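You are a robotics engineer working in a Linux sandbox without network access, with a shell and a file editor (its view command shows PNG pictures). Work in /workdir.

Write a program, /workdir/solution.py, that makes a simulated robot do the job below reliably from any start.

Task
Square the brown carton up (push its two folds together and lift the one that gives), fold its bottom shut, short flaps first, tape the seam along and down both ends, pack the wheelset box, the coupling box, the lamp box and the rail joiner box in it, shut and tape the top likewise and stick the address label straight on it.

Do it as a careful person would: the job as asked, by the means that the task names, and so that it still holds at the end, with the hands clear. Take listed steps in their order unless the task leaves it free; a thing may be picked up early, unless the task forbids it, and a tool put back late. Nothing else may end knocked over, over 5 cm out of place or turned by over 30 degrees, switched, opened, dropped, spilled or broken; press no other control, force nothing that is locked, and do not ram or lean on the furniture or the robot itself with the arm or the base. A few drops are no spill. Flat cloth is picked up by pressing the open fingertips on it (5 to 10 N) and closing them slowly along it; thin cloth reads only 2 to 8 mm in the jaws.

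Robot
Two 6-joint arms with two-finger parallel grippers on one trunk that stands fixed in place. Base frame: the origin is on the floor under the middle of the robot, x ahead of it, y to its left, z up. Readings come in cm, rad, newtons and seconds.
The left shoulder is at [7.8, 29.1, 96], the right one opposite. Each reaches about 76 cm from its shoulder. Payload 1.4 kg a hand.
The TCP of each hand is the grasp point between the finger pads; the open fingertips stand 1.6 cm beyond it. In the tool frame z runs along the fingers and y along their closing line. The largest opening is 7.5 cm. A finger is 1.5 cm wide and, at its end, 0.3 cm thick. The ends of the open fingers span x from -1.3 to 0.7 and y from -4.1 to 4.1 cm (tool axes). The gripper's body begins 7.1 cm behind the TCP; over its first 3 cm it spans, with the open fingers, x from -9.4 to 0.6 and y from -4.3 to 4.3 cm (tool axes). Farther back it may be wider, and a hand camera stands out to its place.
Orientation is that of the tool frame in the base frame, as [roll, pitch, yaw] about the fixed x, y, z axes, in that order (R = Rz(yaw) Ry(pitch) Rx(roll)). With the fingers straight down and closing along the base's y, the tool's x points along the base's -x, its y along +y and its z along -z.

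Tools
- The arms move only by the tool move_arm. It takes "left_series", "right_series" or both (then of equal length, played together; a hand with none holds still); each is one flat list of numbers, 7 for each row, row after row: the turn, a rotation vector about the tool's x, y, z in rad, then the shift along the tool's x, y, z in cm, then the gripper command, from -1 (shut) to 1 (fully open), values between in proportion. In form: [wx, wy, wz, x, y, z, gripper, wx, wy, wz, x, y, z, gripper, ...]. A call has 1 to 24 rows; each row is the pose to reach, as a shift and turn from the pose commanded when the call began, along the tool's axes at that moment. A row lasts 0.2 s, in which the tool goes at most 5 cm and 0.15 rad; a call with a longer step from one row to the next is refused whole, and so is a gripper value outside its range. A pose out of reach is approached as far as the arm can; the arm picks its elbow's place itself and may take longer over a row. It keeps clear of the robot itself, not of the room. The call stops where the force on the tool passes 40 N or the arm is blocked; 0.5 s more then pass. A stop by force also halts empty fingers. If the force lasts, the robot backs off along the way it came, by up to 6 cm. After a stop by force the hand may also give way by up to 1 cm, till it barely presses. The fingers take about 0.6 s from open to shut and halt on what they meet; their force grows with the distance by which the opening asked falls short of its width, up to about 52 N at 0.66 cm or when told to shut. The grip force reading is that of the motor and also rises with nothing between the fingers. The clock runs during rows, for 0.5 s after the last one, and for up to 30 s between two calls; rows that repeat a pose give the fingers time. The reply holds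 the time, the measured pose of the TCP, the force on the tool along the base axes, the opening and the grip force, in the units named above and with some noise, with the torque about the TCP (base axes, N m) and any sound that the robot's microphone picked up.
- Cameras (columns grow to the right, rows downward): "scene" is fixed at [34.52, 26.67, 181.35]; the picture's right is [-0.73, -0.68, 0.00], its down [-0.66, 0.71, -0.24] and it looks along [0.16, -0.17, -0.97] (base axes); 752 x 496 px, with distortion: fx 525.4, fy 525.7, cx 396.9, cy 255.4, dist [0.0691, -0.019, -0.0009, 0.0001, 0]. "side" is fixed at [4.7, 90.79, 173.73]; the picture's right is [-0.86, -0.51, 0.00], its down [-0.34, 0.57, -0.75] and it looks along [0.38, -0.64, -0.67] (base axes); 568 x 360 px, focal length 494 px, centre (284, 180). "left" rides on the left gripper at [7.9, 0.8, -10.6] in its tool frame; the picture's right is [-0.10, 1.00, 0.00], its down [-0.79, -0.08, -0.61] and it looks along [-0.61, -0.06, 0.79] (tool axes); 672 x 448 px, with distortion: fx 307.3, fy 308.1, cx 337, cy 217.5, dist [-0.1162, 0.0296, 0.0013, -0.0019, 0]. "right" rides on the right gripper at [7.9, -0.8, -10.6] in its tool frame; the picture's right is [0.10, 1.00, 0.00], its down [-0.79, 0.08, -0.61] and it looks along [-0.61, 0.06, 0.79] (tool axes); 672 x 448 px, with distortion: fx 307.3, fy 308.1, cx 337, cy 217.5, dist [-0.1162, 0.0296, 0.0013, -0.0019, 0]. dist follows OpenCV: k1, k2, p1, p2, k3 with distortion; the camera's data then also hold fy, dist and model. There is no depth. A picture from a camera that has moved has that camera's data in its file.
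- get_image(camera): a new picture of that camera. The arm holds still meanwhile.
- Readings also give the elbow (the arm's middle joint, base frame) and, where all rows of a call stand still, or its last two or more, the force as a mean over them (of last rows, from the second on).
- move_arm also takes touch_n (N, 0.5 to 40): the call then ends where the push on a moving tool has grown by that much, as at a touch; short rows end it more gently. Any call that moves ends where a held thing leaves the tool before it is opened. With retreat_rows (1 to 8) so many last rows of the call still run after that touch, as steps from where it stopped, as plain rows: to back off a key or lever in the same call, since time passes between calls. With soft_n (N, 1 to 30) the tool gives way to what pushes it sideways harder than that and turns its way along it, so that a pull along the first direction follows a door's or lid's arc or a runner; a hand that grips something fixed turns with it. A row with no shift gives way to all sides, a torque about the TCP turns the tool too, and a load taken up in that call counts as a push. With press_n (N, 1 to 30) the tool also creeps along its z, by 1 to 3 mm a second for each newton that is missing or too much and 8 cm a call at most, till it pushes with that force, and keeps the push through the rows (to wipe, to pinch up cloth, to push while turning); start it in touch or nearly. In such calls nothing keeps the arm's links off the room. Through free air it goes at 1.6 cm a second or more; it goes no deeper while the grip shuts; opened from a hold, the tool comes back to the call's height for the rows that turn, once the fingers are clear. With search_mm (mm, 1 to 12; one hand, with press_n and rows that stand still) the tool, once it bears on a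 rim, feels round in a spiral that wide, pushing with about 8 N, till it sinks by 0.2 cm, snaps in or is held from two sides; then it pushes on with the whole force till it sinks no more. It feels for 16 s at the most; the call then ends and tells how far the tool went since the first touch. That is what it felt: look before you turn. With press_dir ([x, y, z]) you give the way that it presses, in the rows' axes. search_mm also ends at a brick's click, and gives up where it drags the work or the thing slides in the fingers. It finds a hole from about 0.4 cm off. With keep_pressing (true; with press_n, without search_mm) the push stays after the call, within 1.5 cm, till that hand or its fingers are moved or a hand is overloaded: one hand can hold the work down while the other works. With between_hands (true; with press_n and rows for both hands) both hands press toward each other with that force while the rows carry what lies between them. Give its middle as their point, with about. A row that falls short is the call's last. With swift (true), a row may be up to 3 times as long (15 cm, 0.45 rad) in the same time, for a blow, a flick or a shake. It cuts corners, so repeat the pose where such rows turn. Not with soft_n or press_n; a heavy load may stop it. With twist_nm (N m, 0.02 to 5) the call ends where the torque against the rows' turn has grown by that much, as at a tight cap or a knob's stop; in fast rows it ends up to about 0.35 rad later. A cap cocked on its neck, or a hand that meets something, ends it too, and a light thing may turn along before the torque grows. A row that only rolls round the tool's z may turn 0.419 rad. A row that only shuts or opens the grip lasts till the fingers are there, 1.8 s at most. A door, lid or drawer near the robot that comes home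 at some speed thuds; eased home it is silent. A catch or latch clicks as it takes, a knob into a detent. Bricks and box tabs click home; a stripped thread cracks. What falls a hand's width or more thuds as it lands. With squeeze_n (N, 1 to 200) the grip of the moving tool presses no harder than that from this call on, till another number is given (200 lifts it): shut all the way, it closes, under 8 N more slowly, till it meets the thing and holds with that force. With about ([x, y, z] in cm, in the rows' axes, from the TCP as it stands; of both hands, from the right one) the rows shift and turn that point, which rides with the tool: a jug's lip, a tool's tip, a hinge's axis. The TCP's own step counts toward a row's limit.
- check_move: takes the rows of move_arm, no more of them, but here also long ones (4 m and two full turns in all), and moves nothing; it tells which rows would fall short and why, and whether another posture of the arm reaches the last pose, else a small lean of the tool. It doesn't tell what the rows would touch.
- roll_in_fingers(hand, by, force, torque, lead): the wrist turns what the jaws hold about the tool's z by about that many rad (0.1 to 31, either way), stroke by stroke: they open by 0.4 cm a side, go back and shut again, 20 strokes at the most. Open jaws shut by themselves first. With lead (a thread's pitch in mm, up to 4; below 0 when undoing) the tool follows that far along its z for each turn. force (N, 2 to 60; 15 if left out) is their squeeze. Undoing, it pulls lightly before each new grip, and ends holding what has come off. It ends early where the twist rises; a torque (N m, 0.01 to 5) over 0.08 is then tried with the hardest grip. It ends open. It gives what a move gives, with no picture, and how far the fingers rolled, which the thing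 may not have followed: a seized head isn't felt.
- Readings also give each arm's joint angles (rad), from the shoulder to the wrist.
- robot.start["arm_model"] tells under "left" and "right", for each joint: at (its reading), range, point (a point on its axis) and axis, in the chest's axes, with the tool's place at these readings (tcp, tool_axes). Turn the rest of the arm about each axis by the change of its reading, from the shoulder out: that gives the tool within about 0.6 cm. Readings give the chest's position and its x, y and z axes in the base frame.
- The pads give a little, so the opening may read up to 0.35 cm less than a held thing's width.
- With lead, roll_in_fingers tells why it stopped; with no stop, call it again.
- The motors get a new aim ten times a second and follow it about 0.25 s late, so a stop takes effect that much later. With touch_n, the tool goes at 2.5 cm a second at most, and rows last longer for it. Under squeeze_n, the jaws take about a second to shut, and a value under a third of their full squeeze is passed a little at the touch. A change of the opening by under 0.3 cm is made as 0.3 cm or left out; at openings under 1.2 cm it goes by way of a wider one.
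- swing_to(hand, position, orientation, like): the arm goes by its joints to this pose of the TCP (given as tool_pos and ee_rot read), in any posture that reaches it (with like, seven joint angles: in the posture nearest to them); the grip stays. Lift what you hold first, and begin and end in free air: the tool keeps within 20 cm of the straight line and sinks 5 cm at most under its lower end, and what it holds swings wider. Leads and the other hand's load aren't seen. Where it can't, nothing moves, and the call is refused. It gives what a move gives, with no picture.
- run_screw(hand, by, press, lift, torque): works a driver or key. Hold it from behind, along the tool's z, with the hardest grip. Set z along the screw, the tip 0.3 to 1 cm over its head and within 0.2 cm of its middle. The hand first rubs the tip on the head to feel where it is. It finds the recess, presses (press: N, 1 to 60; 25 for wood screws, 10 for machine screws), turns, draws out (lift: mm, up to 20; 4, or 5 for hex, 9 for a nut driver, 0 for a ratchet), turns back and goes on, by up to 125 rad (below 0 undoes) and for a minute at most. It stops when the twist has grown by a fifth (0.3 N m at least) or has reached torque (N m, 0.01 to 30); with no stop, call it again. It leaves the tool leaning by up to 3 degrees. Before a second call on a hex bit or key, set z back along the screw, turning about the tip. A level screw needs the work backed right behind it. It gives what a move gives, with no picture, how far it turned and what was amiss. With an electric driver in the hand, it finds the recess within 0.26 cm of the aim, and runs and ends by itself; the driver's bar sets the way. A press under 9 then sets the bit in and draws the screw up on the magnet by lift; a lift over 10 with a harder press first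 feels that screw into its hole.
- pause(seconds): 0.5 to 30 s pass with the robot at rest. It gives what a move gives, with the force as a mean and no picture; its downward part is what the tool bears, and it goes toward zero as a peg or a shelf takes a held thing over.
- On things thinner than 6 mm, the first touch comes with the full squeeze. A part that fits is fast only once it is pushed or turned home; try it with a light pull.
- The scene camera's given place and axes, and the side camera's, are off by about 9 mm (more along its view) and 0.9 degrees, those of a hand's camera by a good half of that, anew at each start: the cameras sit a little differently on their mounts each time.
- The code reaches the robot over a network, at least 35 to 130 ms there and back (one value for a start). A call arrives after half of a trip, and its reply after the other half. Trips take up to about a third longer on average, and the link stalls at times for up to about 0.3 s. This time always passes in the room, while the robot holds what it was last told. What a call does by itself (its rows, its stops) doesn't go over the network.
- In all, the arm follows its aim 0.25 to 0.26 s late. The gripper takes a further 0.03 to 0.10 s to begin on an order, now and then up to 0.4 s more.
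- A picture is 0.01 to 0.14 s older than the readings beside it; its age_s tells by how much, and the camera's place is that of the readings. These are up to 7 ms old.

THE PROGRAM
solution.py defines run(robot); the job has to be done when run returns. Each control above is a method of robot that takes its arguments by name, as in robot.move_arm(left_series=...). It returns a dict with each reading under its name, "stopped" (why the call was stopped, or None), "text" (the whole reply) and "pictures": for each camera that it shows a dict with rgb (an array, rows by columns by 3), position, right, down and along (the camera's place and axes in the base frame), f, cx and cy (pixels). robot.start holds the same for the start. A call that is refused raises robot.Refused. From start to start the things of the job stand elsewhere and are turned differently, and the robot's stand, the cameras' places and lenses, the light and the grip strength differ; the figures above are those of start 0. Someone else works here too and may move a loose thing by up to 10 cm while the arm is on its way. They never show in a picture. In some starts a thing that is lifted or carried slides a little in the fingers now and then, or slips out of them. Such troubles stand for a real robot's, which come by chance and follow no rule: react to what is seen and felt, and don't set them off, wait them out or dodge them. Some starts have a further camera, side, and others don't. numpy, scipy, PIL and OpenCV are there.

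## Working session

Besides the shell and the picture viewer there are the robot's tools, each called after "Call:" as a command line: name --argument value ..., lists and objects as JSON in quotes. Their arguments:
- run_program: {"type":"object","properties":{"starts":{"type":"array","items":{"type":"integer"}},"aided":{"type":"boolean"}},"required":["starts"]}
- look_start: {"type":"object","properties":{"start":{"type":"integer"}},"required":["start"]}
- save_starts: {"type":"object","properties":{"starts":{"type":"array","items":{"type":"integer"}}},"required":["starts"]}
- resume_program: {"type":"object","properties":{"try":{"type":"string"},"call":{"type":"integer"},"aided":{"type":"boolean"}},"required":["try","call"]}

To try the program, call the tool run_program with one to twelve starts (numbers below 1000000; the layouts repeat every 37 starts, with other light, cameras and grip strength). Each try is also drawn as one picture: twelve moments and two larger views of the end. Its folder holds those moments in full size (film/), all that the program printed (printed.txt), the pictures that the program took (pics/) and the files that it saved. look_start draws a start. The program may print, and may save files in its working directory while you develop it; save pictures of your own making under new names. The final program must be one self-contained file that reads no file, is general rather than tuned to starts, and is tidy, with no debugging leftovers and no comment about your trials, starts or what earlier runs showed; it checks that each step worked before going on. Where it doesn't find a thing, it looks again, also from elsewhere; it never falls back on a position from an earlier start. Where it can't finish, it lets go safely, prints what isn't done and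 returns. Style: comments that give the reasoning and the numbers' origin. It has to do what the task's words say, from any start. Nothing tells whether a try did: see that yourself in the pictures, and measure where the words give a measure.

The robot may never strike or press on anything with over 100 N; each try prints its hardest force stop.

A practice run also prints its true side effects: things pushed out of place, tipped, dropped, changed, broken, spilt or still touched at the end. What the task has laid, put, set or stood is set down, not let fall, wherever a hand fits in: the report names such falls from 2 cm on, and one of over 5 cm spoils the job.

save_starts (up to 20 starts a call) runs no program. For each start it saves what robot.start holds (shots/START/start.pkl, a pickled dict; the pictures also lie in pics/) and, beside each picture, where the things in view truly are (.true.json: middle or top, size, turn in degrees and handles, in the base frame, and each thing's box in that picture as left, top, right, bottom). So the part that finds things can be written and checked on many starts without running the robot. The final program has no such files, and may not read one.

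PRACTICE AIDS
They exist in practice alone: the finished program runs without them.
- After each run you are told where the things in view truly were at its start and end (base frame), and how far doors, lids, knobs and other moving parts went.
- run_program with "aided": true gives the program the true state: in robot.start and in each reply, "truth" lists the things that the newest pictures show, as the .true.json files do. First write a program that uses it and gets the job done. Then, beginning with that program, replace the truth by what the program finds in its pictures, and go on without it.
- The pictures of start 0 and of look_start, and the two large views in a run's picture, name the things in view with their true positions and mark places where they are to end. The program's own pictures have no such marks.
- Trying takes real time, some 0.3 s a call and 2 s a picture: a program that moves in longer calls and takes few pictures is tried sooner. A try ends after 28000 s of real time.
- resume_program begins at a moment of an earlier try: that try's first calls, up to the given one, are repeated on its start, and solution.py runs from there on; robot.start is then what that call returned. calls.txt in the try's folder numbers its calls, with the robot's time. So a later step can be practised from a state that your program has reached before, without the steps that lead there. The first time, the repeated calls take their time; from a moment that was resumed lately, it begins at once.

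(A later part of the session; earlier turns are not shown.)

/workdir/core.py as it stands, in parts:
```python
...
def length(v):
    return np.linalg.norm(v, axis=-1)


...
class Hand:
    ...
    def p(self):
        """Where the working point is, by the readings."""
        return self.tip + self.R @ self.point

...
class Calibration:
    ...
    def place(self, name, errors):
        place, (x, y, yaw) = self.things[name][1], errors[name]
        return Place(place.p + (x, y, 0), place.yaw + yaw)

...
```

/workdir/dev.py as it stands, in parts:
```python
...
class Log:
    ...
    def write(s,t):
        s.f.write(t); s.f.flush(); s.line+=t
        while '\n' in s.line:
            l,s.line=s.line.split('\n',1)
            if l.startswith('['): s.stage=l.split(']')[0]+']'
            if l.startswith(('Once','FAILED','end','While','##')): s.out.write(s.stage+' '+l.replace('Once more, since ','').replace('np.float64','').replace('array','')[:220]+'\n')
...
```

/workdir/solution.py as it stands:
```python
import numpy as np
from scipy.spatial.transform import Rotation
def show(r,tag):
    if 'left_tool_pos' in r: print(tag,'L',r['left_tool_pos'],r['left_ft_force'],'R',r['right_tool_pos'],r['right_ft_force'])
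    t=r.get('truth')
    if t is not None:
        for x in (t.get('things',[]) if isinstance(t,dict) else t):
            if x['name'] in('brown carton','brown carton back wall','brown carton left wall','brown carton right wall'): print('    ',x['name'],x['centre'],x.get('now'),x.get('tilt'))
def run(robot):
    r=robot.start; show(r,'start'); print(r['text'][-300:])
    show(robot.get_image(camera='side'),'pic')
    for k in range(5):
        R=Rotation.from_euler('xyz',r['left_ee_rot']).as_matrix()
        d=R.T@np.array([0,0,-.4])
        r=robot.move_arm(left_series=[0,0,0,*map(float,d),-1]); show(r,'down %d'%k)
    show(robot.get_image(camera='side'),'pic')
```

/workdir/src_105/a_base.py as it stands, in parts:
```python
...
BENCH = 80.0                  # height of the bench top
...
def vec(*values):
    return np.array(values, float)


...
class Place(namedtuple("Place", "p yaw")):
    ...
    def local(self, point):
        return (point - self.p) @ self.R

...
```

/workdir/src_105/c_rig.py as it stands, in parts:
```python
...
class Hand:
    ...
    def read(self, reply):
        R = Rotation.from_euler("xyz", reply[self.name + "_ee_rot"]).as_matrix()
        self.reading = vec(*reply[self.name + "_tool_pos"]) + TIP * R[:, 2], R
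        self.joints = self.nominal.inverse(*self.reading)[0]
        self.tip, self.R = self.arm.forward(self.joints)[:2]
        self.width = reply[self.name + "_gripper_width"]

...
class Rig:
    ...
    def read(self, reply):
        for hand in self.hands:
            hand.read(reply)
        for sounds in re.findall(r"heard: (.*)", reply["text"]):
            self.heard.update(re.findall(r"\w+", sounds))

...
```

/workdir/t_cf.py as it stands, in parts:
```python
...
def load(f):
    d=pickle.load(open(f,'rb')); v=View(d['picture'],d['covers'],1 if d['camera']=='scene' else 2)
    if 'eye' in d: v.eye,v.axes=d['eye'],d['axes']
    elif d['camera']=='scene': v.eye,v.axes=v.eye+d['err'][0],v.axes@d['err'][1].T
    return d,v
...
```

```bash
cd /workdir; cp core.py solution.py; grep -n "feel(" src/*.py; grep -n "HALF_X\b.*=\|MID_X.*=\|^CARD" src/*.py | head; ls runs/*/trace.pkl | wc -l
cat > t_feel.py <<'E'
import pickle,glob,sys,numpy as np,collections
import core,dev
from core import *
rows=collections.defaultdict(list)
for f in sorted(glob.glob('runs/*/trace.pkl')):
    if int(f.split('/')[1][:3])<78: continue
    R=[]
    try:
        with open(f,'rb') as h:
            while True: R.append(pickle.load(h))
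    except EOFError: pass
    except Exception as e: print(f,e); continue
    i=0
    while i<len(R):
        if R[i]['by'].startswith('feel'):
            j=i
            while j<len(R) and R[j]['by'].startswith('feel'): j+=1
            S=R[i:j]; last=S[-1]
            hs=[k for k,h in last['hands'].items() if h['goal'] is not None and length(h['goal'].push)>0]
            if hs and j<len(R):
                ways={k:last['hands'][k]['goal'].push/length(last['hands'][k]['goal'].push) for k in hs}
                x=[np.mean([s['hands'][k]['p']@ways[k] for k in hs]) for s in S]
                F=[np.mean([-s['hands'][k]['F']@ways[k] for k in hs]) for s in S]
                rows[R[j]['by'].split(':')[0],round(length(last['hands'][hs[0]]['goal'].push))].append((f.split('/')[1],np.diff(x),np.array(F)))
            i=j
        else: i+=1
for k,v in rows.items():
    b=np.array([d[-1] for _,d,_ in v]); s=np.array([d[-2] for _,d,_ in v])
    print(k,len(v),'bear move pct',np.percentile(b,[0,5,50,90,95,99,100]).round(2).tolist(),'stall',np.percentile(s,[0,50,100]).round(2).tolist())
    for n,d,F in sorted(v,key=lambda r:-r[1][-1])[:6]: print('    ',n,d.round(2).tolist(),F.round(1).tolist())
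E
python3 t_feel.py
```

```text
src/c_rig.py:199:    def feel(self, goals, before=1.0, beyond=2.0, stride=0.4):
src/f_job.py:571:            lower = rig.feel({hand: goals[1]._replace(push=-10 * Z)}) * Z
src/f_job.py:713:        pivot += (0.3 - rig.feel({left: top._replace(p=top.p + 0.3 * Z, push=-5 * Z)})) * Z
src/f_job.py:780:        half = END - rig.feel(pinch(axes[0], END, force), before=0.9, beyond=1.3, stride=0.3)
src/f_job.py:1083:        top -= rig.feel({left: self.roller(2.5, top, 38, (0, -8))}, before=1.2, stride=0.5)
src/f_job.py:1095:        wall -= self.rig.feel({self.left: self.roller(wall, high, 58, (-6, 0))}, before=0.8)
src/f_job.py:1119:        rig.feel({right: steady(place, azimuth, force=13)})
src/f_job.py:1124:        wall += rig.feel({left: self.roller(wall, self.tail(), 0, (6, 0))}, before=1.2, beyond=2.5, stride=0.6)
src/f_job.py:1218:        self.rig.feel({hand: goal._replace(push=-2 * Z, gap=0)}, before=0.8, stride=0.4)
src/f_job.py:1302:        lower = rig.feel({hand: on_top(box, style, push=-4 * Z)})
src/f_job.py:1405:        rig.feel({left: self.dab(seat, azimuth, 4, 0, 8)})
src/f_job.py:1416:        lower = rig.feel({left: self.dab(seat, -110, 4.4, 0, 8)})
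src/a_base.py:25:HALF_X, HALF_Y = 7.25, 10.5   # half the inside; the walls' creases lie on their inner faces
src/a_base.py:26:CARD = 0.35                   # thickness of the card
src/a_base.py:27:MID_X, MID_Y = HALF_X + CARD / 2, HALF_Y + CARD / 2   # the flaps hinge in the card's middle
src/d_vision.py:396:        shift = MID_X * (sin(self.shear) - sin(angle)) if self.lying and name == "shear" else 0
74
('grab', 3) 11 bear move pct [-0.09, -0.08, -0.03, 0.01, 0.01, 0.01, 0.01] stall [0.11, 0.13, 0.17]
     079_start7 [0.5, 0.33, 0.51, 0.28, 0.37, 0.35, 0.12, 0.01] [1.6, -0.3, 0.7, 0.6, -0.1, 0.9, 2.7, 10.9, 7.7]
     079_start20 [0.53, 0.46, 0.32, 0.34, 0.33, 0.4, 0.12, 0.01] [0.9, 0.3, 0.4, 0.2, 1.5, 0.0, 0.1, 8.7, 5.1]
     079_start22 [0.4, 0.43, 0.38, 0.29, 0.11, -0.0] [0.7, 0.2, 0.5, 0.3, 4.2, 11.5, 7.6]
     079_start20 [0.4, 0.33, 0.4, 0.38, 0.4, 0.29, 0.15, -0.03] [1.0, 0.9, 1.0, 1.3, 0.3, 0.4, 1.0, 10.6, 5.8]
     079_start7 [0.39, 0.48, 0.31, 0.47, 0.3, 0.25, 0.11, -0.03] [1.0, 0.4, 0.3, 0.8, 0.2, 0.8, 2.7, 10.6, 5.4]
     079_start5 [0.44, 0.33, 0.41, 0.35, 0.17, -0.03] [-0.6, 0.4, 1.0, 0.0, 2.9, 16.0, 9.5]
('run', 2) 4 bear move pct [-0.04, -0.04, -0.02, -0.0, -0.0, 0.0, 0.0] stall [0.09, 0.12, 0.16]
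     079_start5 [0.38, 0.47, 0.44, 0.31, 0.12, 0.0] [0.0, 0.2, 0.0, -0.3, 1.7, 8.4, 2.6]
     079_start22 [0.34, 0.45, 0.4, 0.36, 0.34, 0.13, -0.02] [0.8, 0.7, -0.3, -0.1, 0.9, 3.4, 8.1, 2.6]
     079_start7 [0.32, 0.48, 0.37, 0.35, 0.16, -0.02] [-0.5, 0.6, -0.6, 0.0, -0.9, 3.6, 4.1]
     079_start20 [0.43, 0.41, 0.37, 0.37, 0.26, 0.09, -0.04] [0.8, 0.2, 0.0, -0.1, -1.3, 5.8, 11.4, 6.8]
('lean_over', 5) 48 bear move pct [0.01, 0.02, 0.06, 0.12, 0.14, 0.17, 0.18] stall [0.06, 0.11, 0.18]
     094_start9 [0.31, 0.34, 0.18, 0.18] [1.0, 0.2, 0.3, 4.9, 4.9]
     097_start89 [0.37, 0.42, 0.15, 0.15] [0.6, 0.0, 1.2, 2.4, 3.8]
     097_start88 [0.41, 0.33, 0.15, 0.15] [0.1, 0.5, -0.3, 4.6, 6.9]
     097_start5 [0.41, 0.42, 0.15, 0.14] [0.0, 0.1, 1.3, 4.5, 6.2]
     098_start102 [0.39, 0.43, 0.16, 0.12] [1.0, 1.4, 0.3, 5.9, 4.4]
     096_start7 [0.4, 0.39, 0.11, 0.12] [1.1, 0.6, 1.2, 5.5, 4.7]
('carry', 6) 98 bear move pct [0.0, 0.03, 0.09, 0.15, 0.18, 0.24, 0.76] stall [0.03, 0.08, 0.13]
     094_start3 [0.26, 0.32, 0.27, 0.24, 0.11, 0.76] [2.4, 1.4, 2.4, 2.1, 2.2, 0.9, 2.9]
     098_start3 [0.31, 0.3, 0.32, 0.11, 0.22] [1.4, 2.0, 1.9, 2.1, 4.2, 5.8]
     094_start3 [0.25, 0.36, 0.21, 0.27, 0.08, 0.21] [1.9, 1.4, 0.1, 1.8, 2.9, 3.5, 6.1]
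     096_start3 [0.34, 0.28, 0.3, 0.22, 0.05, 0.2] [1.1, 1.1, 1.6, 1.6, 2.2, 2.3, 6.1]
     094_start9 [0.3, 0.38, 0.27, 0.07, 0.18] [1.4, 2.3, 1.5, 1.6, 3.3, 6.2]
     104_start3 [0.38, 0.24, 0.33, 0.24, 0.03, 0.18] [1.9, 1.4, 1.8, 1.2, 1.6, 2.7, 5.9]
('tack', 8) 78 bear move pct [0.16, 0.21, 0.27, 0.32, 0.33, 0.55, 1.14] stall [-0.02, 0.04, 0.22]
     104_start20 [0.22, 1.14] [-3.3, -2.1, 0.4]
     096_start33 [0.4, 0.59, 0.26, 0.02, 0.37] [-4.0, -3.5, -3.5, -3.5, -1.1, 2.4]
     094_start33 [0.45, 0.49, 0.31, 0.03, 0.34] [-3.6, -2.9, -3.4, -2.8, -1.9, 2.3]
     098_start104 [0.6, 0.48, 0.51, 0.22, 0.33] [-2.1, -4.0, -3.8, -4.2, -2.3, 5.0]
     098_start98 [0.5, 0.52, 0.51, 0.14, 0.32] [-2.9, -2.6, -3.4, -2.6, -1.6, 4.4]
     098_start99 [0.42, 0.53, 0.47, 0.02, 0.32] [-3.6, -4.2, -2.7, -2.9, -2.0, 3.1]
('down_left_end', 6) 154 bear move pct [0.28, 0.32, 0.4, 0.61, 0.79, 0.86, 1.06] stall [0.02, 0.09, 0.18]
     096_start32 [0.36, 0.38, 0.09, 1.06] [-0.7, 2.3, 2.2, 1.8, 5.7]
     098_start94 [0.37, 0.43, 0.43, 0.15, 0.87] [1.2, 0.8, 1.4, 2.2, 3.0, 3.2]
     097_start84 [0.47, 0.3, 0.19, 0.1, 0.86] [1.8, 1.5, 0.7, 1.9, 2.7, 3.3]
     096_start0 [0.36, 0.48, 0.17, 0.84] [1.6, 2.4, 1.9, 1.8, 2.7]
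     094_start9 [0.25, 0.06, 0.83] [0.8, 1.2, 1.9, 4.1]
     097_start86 [0.42, 0.06, 0.81] [1.0, 2.0, 2.0, 5.6]
('try_travel', 13) 77 bear move pct [0.53, 0.54, 0.61, 0.7, 0.76, 0.8, 0.81] stall [-0.02, 0.09, 0.18]
     094_start3 [0.44, 0.35, 0.15, 0.81] [-0.3, 0.5, 0.5, 1.2, 15.9]
     104_start3 [0.44, 0.28, 0.05, 0.8] [1.8, 0.5, 0.4, 1.9, 15.9]
     096_start3 [0.45, 0.28, 0.03, 0.79] [0.9, 0.3, 0.6, 1.4, 15.2]
     098_start3 [0.35, 0.44, 0.04, 0.79] [0.0, 0.2, 1.0, 2.0, 16.6]
     104_start3 [0.44, 0.42, 0.15, 0.75] [-0.5, 0.7, 0.7, 1.7, 15.7]
     094_start9 [0.41, 0.33, 0.09, 0.74] [0.1, 0.4, 1.1, 2.3, 15.8]
('lay_strip', 6) 77 bear move pct [0.44, 0.48, 0.56, 0.63, 0.65, 0.73, 0.74] stall [0.05, 0.11, 0.27]
     096_start5 [0.66, 0.48, 0.1, 0.74] [0.8, 1.6, 1.1, 1.8, 4.8]
     094_start11 [0.58, 0.65, 0.19, 0.73] [0.7, -0.0, 1.3, 2.3, 5.5]
     100_start35 [0.61, 0.29, 0.12, 0.69] [1.1, 1.0, 1.5, 0.4, 3.8]
     097_start82 [0.58, 0.09, 0.67] [0.8, 0.9, 1.4, 4.1]
     096_start0 [0.65, 0.36, 0.12, 0.65] [0.8, 1.0, 1.3, 1.2, 5.0]
     094_start2 [0.54, 0.62, 0.23, 0.64] [1.2, -0.7, 0.1, 1.0, 4.3]
('carry', 4) 82 bear move pct [-0.01, 0.0, 0.05, 0.08, 0.09, 0.09, 0.1] stall [0.03, 0.07, 0.13]
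     094_start9 [0.36, 0.32, 0.25, 0.09, 0.1] [1.4, 1.6, 1.5, 1.4, 3.9, 3.8]
     104_start3 [0.32, 0.3, 0.27, 0.25, 0.06, 0.09] [1.7, 1.2, 1.7, 0.1, 2.1, 4.9, 3.8]
     098_start92 [0.32, 0.31, 0.32, 0.1, 0.09] [1.1, 0.7, 0.7, 1.4, 2.8, 6.4]
     094_start3 [0.31, 0.33, 0.28, 0.24, 0.07, 0.09] [2.0, 1.1, 1.4, 1.6, 4.2, 4.7, 4.3]
     096_start21 [0.3, 0.32, 0.29, 0.12, 0.09] [1.8, 1.1, 0.9, 0.9, 4.7, 3.0]
     096_start6 [0.34, 0.26, 0.33, 0.11, 0.08] [1.5, 1.6, 1.3, 1.2, 2.6, 5.5]
('set_box_down', 2) 309 bear move pct [-0.13, -0.08, -0.02, 0.03, 0.05, 0.11, 0.16] stall [0.03, 0.11, 0.18]
     097_start91 [0.43, 0.17, 0.16] [0.3, 0.3, 2.7, 2.0]
     094_start4 [0.48, 0.16, 0.15] [0.1, -0.6, 2.6, 2.4]
     098_start93 [0.44, 0.12, 0.13] [-0.7, 0.9, 3.0, 2.9]
     096_start36 [0.55, 0.15, 0.12] [-0.6, 0.0, 3.6, 2.8]
     098_start104 [0.33, 0.13, 0.1] [0.1, 0.4, 2.4, 1.3]
     104_start20 [0.39, 0.11, 0.09] [1.6, 0.8, 2.4, 1.4]
('lay_label', 8) 36 bear move pct [0.01, 0.03, 0.1, 0.15, 0.17, 0.19, 0.19] stall [0.05, 0.12, 0.18]
     094_start2 [0.43, 0.39, 0.12, 0.19] [0.3, -0.1, 0.8, 8.8, 19.3]
     097_start91 [0.42, 0.41, 0.37, 0.13, 0.17] [-0.5, 0.3, 0.3, 2.7, 12.7, 17.7]
     097_start89 [0.44, 0.35, 0.16, 0.17] [0.2, -0.8, 0.6, 7.9, 12.9]
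     098_start103 [0.47, 0.37, 0.17, 0.15] [0.5, 0.5, 1.1, 6.1, 13.3]
     097_start86 [0.46, 0.4, 0.43, 0.16, 0.15] [-0.2, 0.3, 1.0, 0.3, 8.6, 12.5]
     098_start104 [0.46, 0.35, 0.3, 0.13, 0.14] [0.7, 0.7, 0.8, 0.4, 10.1, 12.2]
('press_label', 8) 36 bear move pct [0.05, 0.05, 0.09, 0.13, 0.15, 0.18, 0.2] stall [0.05, 0.09, 0.16]
     094_start2 [0.29, 0.38, 0.14, 0.2] [0.7, 0.5, 0.9, 10.1, 19.6]
     094_start4 [0.35, 0.43, 0.33, 0.11, 0.15] [0.5, 0.5, 0.7, 3.1, 8.6, 12.3]
     098_start98 [0.45, 0.37, 0.43, 0.1, 0.14] [1.4, 0.8, 0.5, -0.1, 10.1, 13.8]
     097_start82 [0.27, 0.55, 0.39, 0.07, 0.13] [1.3, 0.3, 0.8, 2.0, 8.9, 14.1]
     098_start96 [0.42, 0.42, 0.33, 0.12, 0.13] [1.2, 0.5, 0.6, -0.2, 9.1, 11.9]
     094_start26 [0.41, 0.43, 0.34, 0.08, 0.13] [0.8, -0.1, 0.6, 1.1, 9.1, 14.5]
('drag_gun', 10) 3 bear move pct [0.23, 0.23, 0.24, 0.26, 0.27, 0.27, 0.27] stall [0.08, 0.1, 0.12]
     094_start2 [0.42, 0.4, 0.37, 0.41, 0.12, 0.27] [1.3, 0.2, 0.2, 0.9, 0.5, 7.9, 15.5]
     094_start2 [0.45, 0.36, 0.43, 0.39, 0.24, 0.1, 0.24] [0.1, 0.0, -0.4, 0.7, 0.6, 5.1, 9.5, 13.8]
     096_start5 [0.54, 0.44, 0.2, 0.27, 0.08, 0.23] [0.1, 0.0, -0.1, 0.4, 6.1, 7.1, 17.1]
('draw_box', 4) 45 bear move pct [0.01, 0.05, 0.16, 0.24, 0.25, 0.29, 0.3] stall [-0.06, 0.08, 0.17]
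     094_start3 [0.54, 0.37, 0.29, 0.1, 0.3] [-0.2, 0.2, 0.0, 0.0, 1.6, 6.9]
     094_start3 [0.38, 0.46, 0.54, 0.09, 0.28] [0.8, 0.5, -0.5, -0.1, 0.1, 6.0]
     094_start3 [0.48, 0.28, 0.48, 0.15, 0.25] [0.9, -0.3, -0.1, -0.5, 0.9, 5.5]
     094_start9 [0.36, 0.43, 0.11, 0.25] [-0.1, -0.2, -0.2, 1.3, 3.8]
     094_start3 [0.25, 0.36, 0.5, 0.05, 0.24] [-0.1, 1.0, 1.0, 0.7, -0.4, 4.6]
     094_start3 [0.39, 0.38, 0.46, 0.11, 0.24] [1.1, 0.8, -0.1, 0.5, 0.2, 3.7]
('pack', 4) 5 bear move pct [0.09, 0.09, 0.12, 0.16, 0.17, 0.18, 0.18] stall [0.04, 0.07, 0.15]
     095_start3 [0.44, 0.43, 0.25, 0.07, 0.18] [0.4, 0.3, 0.7, 0.5, 1.7, 5.0]
     095_start3 [0.36, 0.42, 0.4, 0.26, 0.04, 0.14] [0.5, 0.5, 0.3, 2.1, 2.8, 2.3, 3.5]
     095_start3 [0.34, 0.48, 0.43, 0.15, 0.12] [0.7, 0.5, 0.4, 0.8, 0.7, 3.3]
     095_start3 [0.38, 0.35, 0.27, 0.04, 0.09] [0.4, 0.6, -0.5, 1.2, 2.0, 5.7]
     095_start3 [0.35, 0.47, 0.47, 0.23, 0.07, 0.09] [0.4, 0.6, 0.0, 0.3, 1.9, 3.7, 4.5]
('pack', 9) 1 bear move pct [0.53, 0.53, 0.53, 0.53, 0.53, 0.53, 0.53] stall [0.01, 0.01, 0.01]
     095_start3 [0.44, 0.46, 0.32, 0.23, 0.01, 0.53] [0.8, 0.8, 0.4, 0.3, 1.1, 1.8, 9.9]
('pack', 2) 1 bear move pct [0.02, 0.02, 0.02, 0.02, 0.02, 0.02, 0.02] stall [0.13, 0.13, 0.13]
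     095_start3 [0.27, 0.51, 0.38, 0.13, 0.02] [1.6, 0.8, 1.1, 0.2, 0.9, 1.9]
('carry', 3) 8 bear move pct [0.07, 0.07, 0.11, 0.14, 0.15, 0.15, 0.15] stall [0.06, 0.11, 0.13]
     097_start3 [0.35, 0.26, 0.3, 0.33, 0.1, 0.15] [1.4, -0.5, 2.5, 1.9, 0.1, 3.0, 2.0]
     097_start3 [0.32, 0.31, 0.31, 0.29, 0.11, 0.14] [2.1, 2.2, 3.0, 1.5, 1.7, 4.2, 2.4]
     097_start3 [0.31, 0.26, 0.31, 0.25, 0.13, 0.13] [2.8, 3.3, 1.9, 2.7, 2.9, 4.6, 5.1]
     097_start3 [0.32, 0.29, 0.28, 0.32, 0.13, 0.12] [2.0, 1.9, 1.7, 1.7, 1.2, 2.9, 4.4]
     097_start3 [0.24, 0.34, 0.31, 0.2, 0.08, 0.1] [1.9, 1.8, -0.7, 2.6, 3.4, 3.1, 4.5]
     096_start3 [0.26, 0.31, 0.26, 0.23, 0.06, 0.09] [2.6, 1.9, 1.7, 1.7, 3.2, 4.7, 3.3]
```

```bash
cd /workdir; python3 - <<'E'
import re
s=open('t_feel.py').read()
s=s.replace("np.diff(x),np.array(F)))","np.diff(x),np.diff([np.mean([s['hands'][k]['cmd'][0]@ways[k] for k in hs]) for s in S])))")
s=s[:s.index('for k,v in rows')]+'''for k,v in rows.items():
    if len(v)<8: continue
    b=np.array([d[-1] for _,d,_ in v]); c=np.array([c[-1] for _,_,c in v]); 
    print(k,len(v),'cmd',np.percentile(c,[0,50,100]).round(2).tolist(),'moved-cmd',np.percentile(b-c,[0,50,90,95,99,100]).round(2).tolist())
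    free=np.concatenate([d[:-3] for _,d,_ in v]); 
    if len(free): print('      free strides',len(free),np.percentile(free,[0,1,5,50]).round(2).tolist())
'''
open('t_feel2.py','w').write(s)
E
python3 t_feel2.py; sed -n 1060,1138p src/f_job.py
```

```text
('grab', 3) 11 cmd [-0.18, 0.0, 0.17] moved-cmd [-0.2, -0.04, 0.09, 0.1, 0.11, 0.11]
      free strides 47 [0.28, 0.29, 0.31, 0.4]
('lean_over', 5) 48 cmd [0.13, 0.44, 0.73] moved-cmd [-0.63, -0.4, -0.26, -0.24, -0.16, -0.09]
      free strides 85 [0.21, 0.21, 0.26, 0.39]
('carry', 6) 98 cmd [0.18, 0.6, 1.37] moved-cmd [-1.15, -0.5, -0.25, -0.24, -0.15, -0.13]
      free strides 268 [0.18, 0.21, 0.24, 0.3]
('tack', 8) 78 cmd [1.48, 3.13, 3.82] moved-cmd [-3.52, -2.82, -2.21, -1.52, -1.34, -1.31]
      free strides 162 [0.34, 0.36, 0.41, 0.5]
('down_left_end', 6) 154 cmd [1.5, 1.86, 2.21] moved-cmd [-1.84, -1.45, -1.17, -1.1, -0.86, -0.8]
      free strides 229 [0.22, 0.28, 0.33, 0.4]
('try_travel', 13) 77 cmd [3.78, 4.12, 5.73] moved-cmd [-4.92, -3.49, -3.31, -3.28, -3.22, -3.21]
      free strides 115 [0.27, 0.29, 0.31, 0.4]
('lay_strip', 6) 77 cmd [1.71, 2.05, 2.43] moved-cmd [-1.88, -1.47, -1.27, -1.21, -1.18, -1.16]
      free strides 60 [0.45, 0.47, 0.5, 0.59]
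('carry', 4) 82 cmd [0.11, 0.33, 0.58] moved-cmd [-0.51, -0.28, -0.16, -0.14, -0.11, -0.1]
      free strides 210 [0.21, 0.22, 0.24, 0.3]
('set_box_down', 2) 309 cmd [-0.44, -0.02, 0.46] moved-cmd [-0.45, 0.01, 0.14, 0.18, 0.23, 0.46]
      free strides 379 [0.19, 0.23, 0.3, 0.39]
('lay_label', 8) 36 cmd [0.25, 0.67, 1.02] moved-cmd [-0.83, -0.57, -0.41, -0.28, -0.23, -0.2]
      free strides 73 [0.23, 0.26, 0.31, 0.4]
('press_label', 8) 36 cmd [0.32, 0.68, 1.06] moved-cmd [-0.86, -0.58, -0.41, -0.4, -0.3, -0.26]
      free strides 77 [0.27, 0.28, 0.3, 0.41]
('draw_box', 4) 45 cmd [0.47, 1.75, 2.42] moved-cmd [-2.25, -1.53, -0.65, -0.48, -0.4, -0.39]
      free strides 98 [0.22, 0.25, 0.28, 0.39]
('carry', 3) 8 cmd [0.29, 0.43, 0.54] moved-cmd [-0.39, -0.32, -0.23, -0.22, -0.21, -0.2]
      free strides 26 [0.24, 0.24, 0.25, 0.3]
        return 0.8 if self.carton.foot_shut else -0.2

    def tack(self):
        rig, left, right = self.rig, self.left, self.right
        top = SHUT + ROLLER_RADIUS

        def astride(place, tilt, angle, force=0, up=0):
            # Each finger's lower corner stays on its flap 5.6 cm from the crease.
            R = place.R @ aim(90, tilt)
            x = MID_X - 5.6 * sin(angle) + CARD / 2 * cos(angle)
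            z = LONG_HINGE + 5.6 * cos(angle) + CARD / 2 * sin(angle) + up
            return Goal(place.at(0, -5, z) - 0.7 * R[:, 0], R, -force * Z, min(2 * x, WIDE))

        tilt = rig.choose(right, (56, 64), lambda tilt: [
            astride(self.carton.place, tilt, a, up=up) for a, up in ((40, 4), (90, 0))], without=("carton",))
        place = self.approach(lambda place: {right: astride(place, tilt, 40, up=4)})
        rig.go(right, *[astride(place, tilt, a, force) for a, force in (
            (40, 0), (50, 3), (60, 7), (70, 10), (80, 12), (90, 14))], step=0.6)
        # Under this load the carton may sway on its open flaps, and the tape only takes
        # within 1.4 cm of the seam.
        self.note_carton(self.carton._replace(near=90, far=90, left=90, right=90).mended(self.look()))
        rig.travel({left: self.roller(3, top + 3.5, 38)})
        self.check_grip()
        top -= rig.feel({left: self.roller(2.5, top, 38, (0, -8))}, before=1.2, stride=0.5)
        rips = self.stroke((9.6, top, 38, (1, -8))) + self.down_left_end()
        rig.shift(right, NOTHING, 4 * Z - place.R @ Y * 3, step=1)
        if rips < 3:
            raise Snag("the tape didn't take")

    def down_left_end(self):
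        """Lifts off at the left edge (rolling over it, the roller would drop), starts again
        right under it, rolls down and leans the blade onto the wall to cut."""
        top = self.carton.place.local(self.left.p)[2]
        wall, high, low = END + ROLLER_RADIUS, top - 2, top - 5.8 + self.tail()
        self.stroke((10.4, top + 0.5, 45), (wall + 1.5, top + 0.4, 55), (wall + 1.8, high, 58), step=0.8)
        wall -= self.rig.feel({self.left: self.roller(wall, high, 58, (-6, 0))}, before=0.8)
        cuts = self.rig.heard["snap"]
        rips = self.stroke((wall, low, 58, (-6, -1)))
        for lean in (33, 22):
            self.stroke((wall + 0.2, low, lean, (-4, 0)))
            if self.rig.heard["snap"] > cuts:
                self.note_tape("left end", rips)
                break
        self.stroke((wall + 4, low + 1, 30), (wall + 8, top + 4, 20), step=2)
        if self.rig.heard["snap"] == cuts:
            raise Snag("the tape wasn't cut")
        return rips

    def lay_strip(self):
        rig, left, right = self.rig, self.left, self.right
        top, wall = SHUT + ROLLER_RADIUS, -END - ROLLER_RADIUS

        def steady(place, azimuth, up=0, force=0):
            return Goal(place.at(5, -6, SHUT + 0.65 + up), place.R @ aim(azimuth, 75, -10), -force * Z, 0)

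        azimuth = rig.choose(right, (117, 112, 107), lambda azimuth: [
            steady(self.carton.place, azimuth, up) for up in (0, 3)], without=("carton",))
        self.note_carton(self.carton.mended(self.look()))
        place = self.approach(lambda place: {right: steady(place, azimuth, 3)})
        rig.feel({right: steady(place, azimuth, force=13)})
        self.note_carton(self.carton.mended(self.look()))
        rig.travel({left: self.roller(wall - 2, top + 1, 15)})   # leaning, the roll clears the right arm
        self.stroke((wall - 2, 3, 12), (wall - 2.2, self.tail(), 0), step=1.5)
        self.check_grip()
        wall += rig.feel({left: self.roller(wall, self.tail(), 0, (6, 0))}, before=1.2, beyond=2.5, stride=0.6)
        self.note_tape("right end", self.stroke((wall, 4.2, 0, (6, 0))))
        # Still pushing, the roller climbs over the edge and springs onto the top.
        self.stroke((wall + 0.7, 5, 0, (4, 0)), (wall + 0.7, 5.8, 0, (4, 0)), (wall + 2.3, top + 0.2, 0, (2, 0)))
        seam = self.stroke((wall + 3.1, top, 3, (1, -4)), (wall + 4.1, top, 8, (1, -8)), (-4, top, 15, (1, -8)),
                           (2, top, 25, (1, -8)))
        top = place.local(left.p)[2]
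        self.note_tape("seam", seam + self.stroke((6, top, 30, (1, -8)), (9.6, top, 38, (1, -8))))
        self.down_left_end()
        rig.shift(right, NOTHING, 4 * Z, step=1)
        for stretch in STRETCHES:
            if stretch not in self.carton.taped:
                raise Snag(f"the tape didn't take on the {stretch}")

    # -- Packing --------------------------------------------------------------------------
```

```bash
cd /workdir; cat > t_geo5.py <<'E'
import pickle,glob,sys,numpy as np
import core,dev
from core import *
out=[]
for f in sorted(glob.glob('runs/*/trace.pkl')):
    if int(f.split('/')[1][:3])<94: continue
    R=[]
    try:
        with open(f,'rb') as h:
            while len(R)<200: R.append(pickle.load(h))
    except EOFError: pass
    I=[i for i,r in enumerate(R) if r['by'].startswith('raise_wall')]
    if not I or R[I[-1]+1]['carton'] is None: continue
    e=I[-1]; c=R[e+1]['carton']
    # last record in which the right hand has no push = after the shift
    k=max(i for i in I if R[i]['hands']['r']['goal'] is not None and length(R[i]['hands']['r']['goal'].push)==0)
    stop,start=R[k]['hands']['l']['tip'],R[k]['hands']['r']['tip']
    Q=c.place.R; T=R[e]['T']
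    fw=T.get('front wall') or T.get('brown carton') or T.get('back wall')
    out.append([*(Q.T@(start-stop)),stop[2]-BENCH,start[2]-BENCH,*(c.place.local(stop)[:2]),*(c.place.local(R[e]['hands']['r']['tip'])[:2]),R[e]['hands']['r']['tip'][2]-BENCH,*(c.place.local(vec(*fw['centre']))[:2] if fw else (np.nan,np.nan))])
np.set_printoptions(precision=2); o=np.array(out); print(len(o)); print('dx dy dz stopz startz stop_xy end_xyz true_xy'); print(np.nanmean(o,0)); print(np.nanstd(o,0))
E
python3 t_geo5.py; sed -n 1,60p src/a_base.py | grep -n "END\|SHUT\|OPEN\|BENCH"; grep -n "def find_route" -A32 src/b_arm.py
```

```text
46
dx dy dz stopz startz stop_xy end_xyz true_xy
[ -0.1  -35.85   0.98  -0.02   0.96   0.4   10.55   0.26 -10.46  14.85   0.3   -0.18]
[0.21 0.15 0.19 0.07 0.16 0.21 0.15 0.14 0.16 0.19 0.35 0.2 ]
22:BENCH = 80.0                  # height of the bench top
28:END = HALF_Y + CARD           # from the middle to the outside of an end wall
32:SHUT = LONG_HINGE + CARD / 2  # from the middle to the outside of a shut end
33:OPEN = LONG_HINGE + FLAP      # from the middle to the edges of an open end
123:def find_route(start, goal, shape, blocks, other, margin):
124-    """Joint postures from start to goal that keep shape(joints) a margin from the blocks and
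125-    the other arm's balls, or None. Two trees of free moves grow till they meet."""
126-    def clearances(joints):
127-        middles, radii = shape(joints)
128-        to_blocks = (distances(middles, blocks) - radii[:, None]).min(1)
129-        return np.column_stack([to_blocks, air_between((middles, radii), other) - 1.5]), middles
130-
131-    end_gaps, end_middles = clearances(np.array([start, goal]))
132-
133-    def walk(a, b):
134-        """The free part of the move from a to b, and whether that is all of it."""
135-        count = int(np.abs((b - a) * LEVERS).sum() / 2) + 1
136-        joints = a + (b - a) * np.arange(1, count + 1)[:, None] / count
137-        gaps, middles = clearances(joints)
138-        # Near an end that is closer to something than the margin, the need starts from
139-        # what that end has and grows with the distance from it.
140-        away = length(middles[:, None] - end_middles).max(-1)
141-        free = (gaps >= np.minimum(margin, (end_gaps - 0.25 + margin * away[..., None] / 12).min(1))).all(1)
142-        return joints[:count if free.all() else free.argmin()], free.all()
143-
144-    def grow(tree, target):
145-        branch = min(tree, key=lambda b: np.abs((b[-1] - target) * LEVERS).sum())
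146-        joints, arrived = walk(branch[-1], target)
147-        if len(joints):
148-            branch = branch + [joints[-1]]
149-            tree.append(branch)
150-        return branch, arrived
151-
152-    if walk(start, goal)[1]:
153-        return [start, goal]
154-    chance = np.random.default_rng(0)
155-    # Stay in front of the trunk, with the elbow up.
```

```bash
cd /workdir; sed -n 810,890p src/f_job.py; cat ed.py; cat fake.py | head -70
```

```text
    def stand_up(self):
        """The open tube would shear in a pinch, so each hand grips a short flap. The wrists
        pitch through only half the turn; then they take a new grip, one after the other."""
        if not self.carton.lying:
            return
        rig = self.rig

        def on_flap(hand, start, spot, grip, turned, up=0.7, out=0, gap=None):
            """A grip is how far across the flap it is, and the tilt it would have at no turn."""
            across, tilt = grip
            middle = start.p + (spot.p - start.p) * min(turned / 45, 1)
            middle[2] = BENCH + OPEN * sin(turned) + (MID_X + CARD / 2) * cos(turned) + up
            R = rz(start.yaw + (spot.yaw - start.yaw) * turned / 90) @ ry(turned)
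            return Goal(middle + R @ vec(2.6 - OPEN - out, hand.side * MID_Y, across), R @ aim(0, tilt), gap=gap)

        def easiest(spot, grips, stations):
            """The best grip for each hand, and the ease of the one that is worse off."""
            def goals(hand, grip):
                return [on_flap(hand, self.carton.place, spot, grip, *station) for station in stations]

            best = {hand: rig.choose(hand, grips, partial(goals, hand), without=("carton",)) for hand in rig.hands}
            return best, min(rig.ease(hand, goals(hand, grip), without=("carton",)) for hand, grip in best.items())

        # Low on the flap at first, for the fingers' slanted backs to clear the upper flap.
        # Tilted by 76 degrees, a hand's camera needs more room in front of the bench.
        def first_grips(spot):
            tilts = [72, 68, 65, 62] + [76] * int(self.carton.place.p[0] < self.front + 16)
            return easiest(spot, [(-4.8, tilt) for tilt in tilts], ((0, 0, 3.5), (0, 0), (45,)))

        def second_grips(spot):
            return easiest(spot, [(across, tilt) for across in (1, -2) for tilt in range(108, 145, 5)],
                           ((45,), (90,), (90, 0.2, 3)))

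        spot = self.standing_spot()
        spots = [Place(spot.p + X * x, spot.yaw + yaw) for x in (1, -1) for yaw in (-6, 0, 6)]
        spot = max(spots, key=lambda spot: min(second_grips(spot)[1], 0.7))
        if first_grips(spot)[1] < 0.15:
            self.bring(self.lying_spot(), 0)
        if self.carton.shear < -6:
            self.square()
        first, second = first_grips(spot)[0], second_grips(spot)[0]
        start = self.approach(lambda place: {
            hand: on_flap(hand, place, spot, grip, 0, 8, 4.5, 4.5) for hand, grip in first.items()})

        def together(grips, *stations, **options):
            rig.move({hand: [on_flap(hand, start, spot, grip, *station) for station in stations]
                      for hand, grip in grips.items()}, **options)

        together(first, (0, 0, 3.5), (0, 0))
        for hand in rig.hands:
            self.grip_card(hand)
        self.attitudes = [self.carton._replace(place=spot, lying=lying).grounded() for lying in (True, False)]
        together(first, *[(turned,) for turned in (0, 15, 30, 45)], step=1.2)
        for hand, grip in second.items():
            rig.grip(hand, 2)
            together({hand: grip}, (45,))
            self.grip_card(hand)
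        together(second, (60,), (75,), (90,), (90, 0.2), step=1.2)
        self.note_carton(self.carton._replace(place=spot, lying=False))
        together(second, (90, 0.2, 0, 3), (90, 0.2, 0, 3))
        rig.move({hand: [Goal(hand.goal.p - 6 * hand.goal.R[:, 2], hand.goal.R)] for hand in rig.hands})
        self.see_carton("shear")
        if self.carton.lying:
            raise Snag("the carton has fallen back")

    def grip_card(self, hand):
        self.rig.grip(hand, 0, squeeze_n=200)
        if hand.width < 0.12:
            raise Snag("the fingers missed the flap")

    def turn_over(self):
        """Two more quarter turns. The open flaps draw the centre of mass 1.1 cm their way."""
        spot = self.packing_spot()
        spot.p[1] = min(spot.p[1], 26)   # farther left, the hand would come down on the gun
        if not self.carton.foot_shut:
            self.tumble((-4, -1.1), np.hypot(OPEN - 1.1, MID_X + 4), Carton(spot, True, True))
        if self.carton.lying:
            self.tumble((-3.4, 0), np.hypot(SHUT + 3.4, MID_X), Carton(spot, False, True))

    # -- Folding --------------------------------------------------------------------------

"tiny editing helper: from ed import *; f=F('src/f_job.py'); f.rep(a,b); f.cut(a,b,new); f.save()"
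import os
class F:
    def __init__(s,p='src/f_job.py'): s.p='/workdir/'+p; s.s=open(s.p).read()
    def rep(s,a,b,n=1):
        assert s.s.count(a)==n or n==0 and a in s.s,(s.s.count(a),a)
        s.s=s.s.replace(a,b)
    def cut(s,a,b,new):
        assert s.s.count(a)==1,(s.s.count(a),a)
        i=s.s.index(a); j=s.s.index(b,i+1); s.s=s.s[:i]+new+s.s[j:]
    def save(s): open(s.p,'w').write(s.s); os.system('python3 /workdir/build.py')
"""Dry run: ideal arms, truth for sight, no contacts. Finds reach and route troubles."""
import glob, json, sys, time, core, util, traceback, warnings; warnings.simplefilter("ignore")
from core import *
np.set_printoptions(precision=1,suppress=True,linewidth=200)
class Fake:
    def __init__(s,st): s.start=st; s.r=dict(st); s.n=0; s.rows=0; s.worst=s.body=s.arms=(9,)
    def pause(s,seconds): return s.r
    def move_arm(s,**kw):
        s.n+=1; r=s.r; r['text']='heard: rip, rip, rip, rip, rip, snap'; r['stopped']=None
        who=[f.name for f in traceback.extract_stack() if f.name not in('send','move','go','move_arm','<module>','shift')][-1]
        for h,side in(('left',1),('right',-1)):
            if h+'_series' not in kw: continue
            rows=np.reshape(kw[h+'_series'],(-1,7)); p0=vec(*r[h+'_tool_pos']); R0=Rotation.from_euler('xyz',r[h+'_ee_rot']).as_matrix(); s.rows+=len(rows)
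            assert length(np.diff(rows[:,3:6],axis=0,prepend=0)).max()<5
            for w in rows:
                p,R=p0+R0@w[3:6],R0@turn(w[:3]); q,m=Arm(side).inverse(p+1.6*R[:,2],R)
                k=np.minimum(q-LOWEST,HIGHEST-q)
                s.worst=min(s.worst,(round(float(m),2),h[0],'D' if k.min()>m+1e-6 else 'J%d'%(k.argmin()+1),who))
                if rig:
                    hd=rig[0].left if side>0 else rig[0].right; mid,rad=Arm(side).bulk(q,3.75*(w[6]+1))
                    if 'trunk' in rig[0].obstacles: s.body=min(s.body,(round(float((distances(mid,rig[0].obstacles['trunk'])-rad[:,None]).min()),1),h[0],who))
            r[h+'_tool_pos']=p; r[h+'_ee_rot']=Rotation.from_matrix(R).as_euler('xyz'); r[h+'_gripper_width']=3.75*(w[6]+1)
        B=[Arm(sd).bulk(Arm(sd).inverse(vec(*r[h+'_tool_pos'])+1.6*(R:=Rotation.from_euler('xyz',r[h+'_ee_rot']).as_matrix())[:,2],R)[0],r[h+'_gripper_width']) for h,sd in(('left',1),('right',-1))]
        s.arms=min(s.arms,(round(float((length(B[0][0][:,None]-B[1][0])-B[0][1][:,None]-B[1][1]).min()),1),who))
        return r
rig=[]
class Dry(Job):
    def look(s,camera='scene'): return View(s.robot.start['pictures']['scene'])
    def calibrate(s,scene):
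        for poses in SHOWING: s.rig.travel({hand: Goal(vec(x, y, 93), aim(azimuth, 68, 90 * hand.side), gap=0) for hand, (x, y, azimuth) in zip(s.rig.hands, poses)})
        for poses in LOOKING: s.rig.travel({hand: Goal(vec(*pose[:3]), aim(*pose[3:]), gap=WIDE) for hand, pose in zip(s.rig.hands, poses)})
    def spot(s,view,name,guesses,reach,swing):
        if name in s.places: return True
        shape=s.thing(name).shape; p=max((view.find(shape,g,reach,swing) for g in guesses),key=lambda f:f[1])[0]
        T={t['name']:t for f in glob.glob(f'shots/{s.robot.no}/pics/*.true.json') for d in [json.load(open(f))] for t in (d['things'] if isinstance(d,dict) else d)}
        if not hasattr(s,'off'):
            q=view.find(s.thing('wheelset box').shape,p,(20,10),30)[0]; s.off=np.r_[(vec(*T['wheelset box']['centre'])-q.p)[:2],0]
        s.note(name,p._replace(p=p.p+s.off)); return True
    def search(s,name): s.rest()
    def see_label(s,seat,up=0): return seat
    def gun_offset(s): return np.zeros(3),1
    def reach_for(s,name,goals_of,camera): s.rig.travel(goals_of(s.places[name])); s.what=name; return s.places[name]
    def see_carton(s,*a): s.rest()
    def approach(s,goals_of): s.rig.travel(goals_of(s.carton.place)); s.what='flap'; return s.carton.place
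def feel(s,goals,**k): s.move({h:[g] for h,g in goals.items()}); return 0
Rig.feel=feel; g0=Rig.grip; c0=Rig.choose
def grip(s,hand,gap,**k):
    g0(s,hand,gap,**k)
    if gap==0: hand.width=BOXES[job.what][1][1] if job.what in BOXES else 2.2 if job.what=='gun' else .27
def why(s,hand,goals,without):
    out=[]
    for i,g in enumerate(goals):
        q,m=hand.joints_for(g); k=np.minimum(q-LOWEST,HIGHEST-q); out.append((np.degrees(m)/8,'%d:'%i+('D' if k.min()>m+1e-6 else 'J%d'%(k.argmin()+1))))
        mid,rad=hand.arm.bulk(q,hand.gap if goals[0].gap is None else goals[0].gap,hand.cargo)
        for n,b in s.obstacles.items():
            if n not in('bench',*without): d=(distances(mid,b)-rad[:,None]).min(1); out.append((d.min()/1.5,'%d:%s#%d'%(i,n[:6],d.argmin()-len(d))))
    return min(out)[1]
def choose(s,hand,styles,goals_of,without=(),enough=1):
    st=c0(s,hand,styles,goals_of,without,enough); e=s.ease(hand,goals_of(st),without)
    if e<.5 and not any(f.name in('<lambda>','ease') for f in traceback.extract_stack()[-5:-1]): notes.append('%s:%s ease %.1f(%s)'%(traceback.extract_stack()[-2].name,hand.name[0],e,why(s,hand,goals_of(st),without)))
    return st
Carton.mended=lambda s,v:s; Rig.grip=grip; Rig.choose=choose
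core.Hand.command_for=lambda s,goal:(goal.p-goal.R@s.point,goal.R)
def main(args):
  global job,notes
  for n in map(int,args):
      r=Fake(util.load(n)); r.no=n; job=Dry(r); t0=time.time(); notes=[]; rig[:]=[job.rig]
      for k,(name,step) in enumerate(job.steps()):
          r.worst=r.body=r.arms=(9,)
          try: step()
```

```bash
cd /workdir; python3 - <<'E'
import glob
n=0
for d in sorted(glob.glob('runs/*')):
    try: k=int(d.split('/')[1][:3]); L=[l.split() for l in open(d+'/calls.txt')]
    except Exception: continue
    if k<83 or k>106: continue
    T=[float(l[1]) for l in L]; P=[(i+1,T[i]) for i,l in enumerate(L) if i and l[3]=='pause' and T[i]-T[i-1]>9.5 and i<160]
    n+=1
    if len([p for p in P if p[1]-P[0][1]<90])>1: print(d,P[:4])
print(n)
E
grep -h -A3 "square the carton" runs/09[4-9]*/log.txt runs/10[0-4]*/log.txt | grep true | grep -o " s-\?[0-9]* " | sort -n | uniq -c; sed -n 70,100p fake.py
```

```text
runs/094_start2 [(71, 162.3), (96, 235.8)]
runs/094_start23 [(73, 170.8), (98, 242.3)]
runs/094_start26 [(93, 210.0), (119, 280.3)]
runs/094_start27 [(72, 162.7), (97, 235.7)]
runs/096_start3 [(73, 166.2), (103, 236.5)]
runs/098_start103 [(70, 158.4), (95, 227.5)]
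runs/098_start93 [(94, 227.2), (119, 300.4)]
runs/102_start1009 [(69, 165.0), (81, 200.8)]
runs/105_start1018 [(89, 204.0), (116, 269.0)]
91
     12  s-0 
      4  s-1 
      9  s0 
     12  s1 
      1  s2 
          try: step()
          except Snag as e: notes.append(f'FAIL {name}: {e} {[f.name+str(f.lineno) for f in traceback.extract_tb(e.__traceback__)[1:4]]}'); break
          if r.worst[0]<.03: notes.append(f'[{k}]{r.worst}')
          if r.body[0]<.5: notes.append(f'[{k}]body{r.body}')
          if r.arms[0]<2: notes.append(f'[{k}]arms{r.arms}')
      print(n,'calls',r.n,'rows',r.rows,'%.0fs'%(time.time()-t0),*notes,flush=True)
if __name__=='__main__': main(sys.argv[1:])
```

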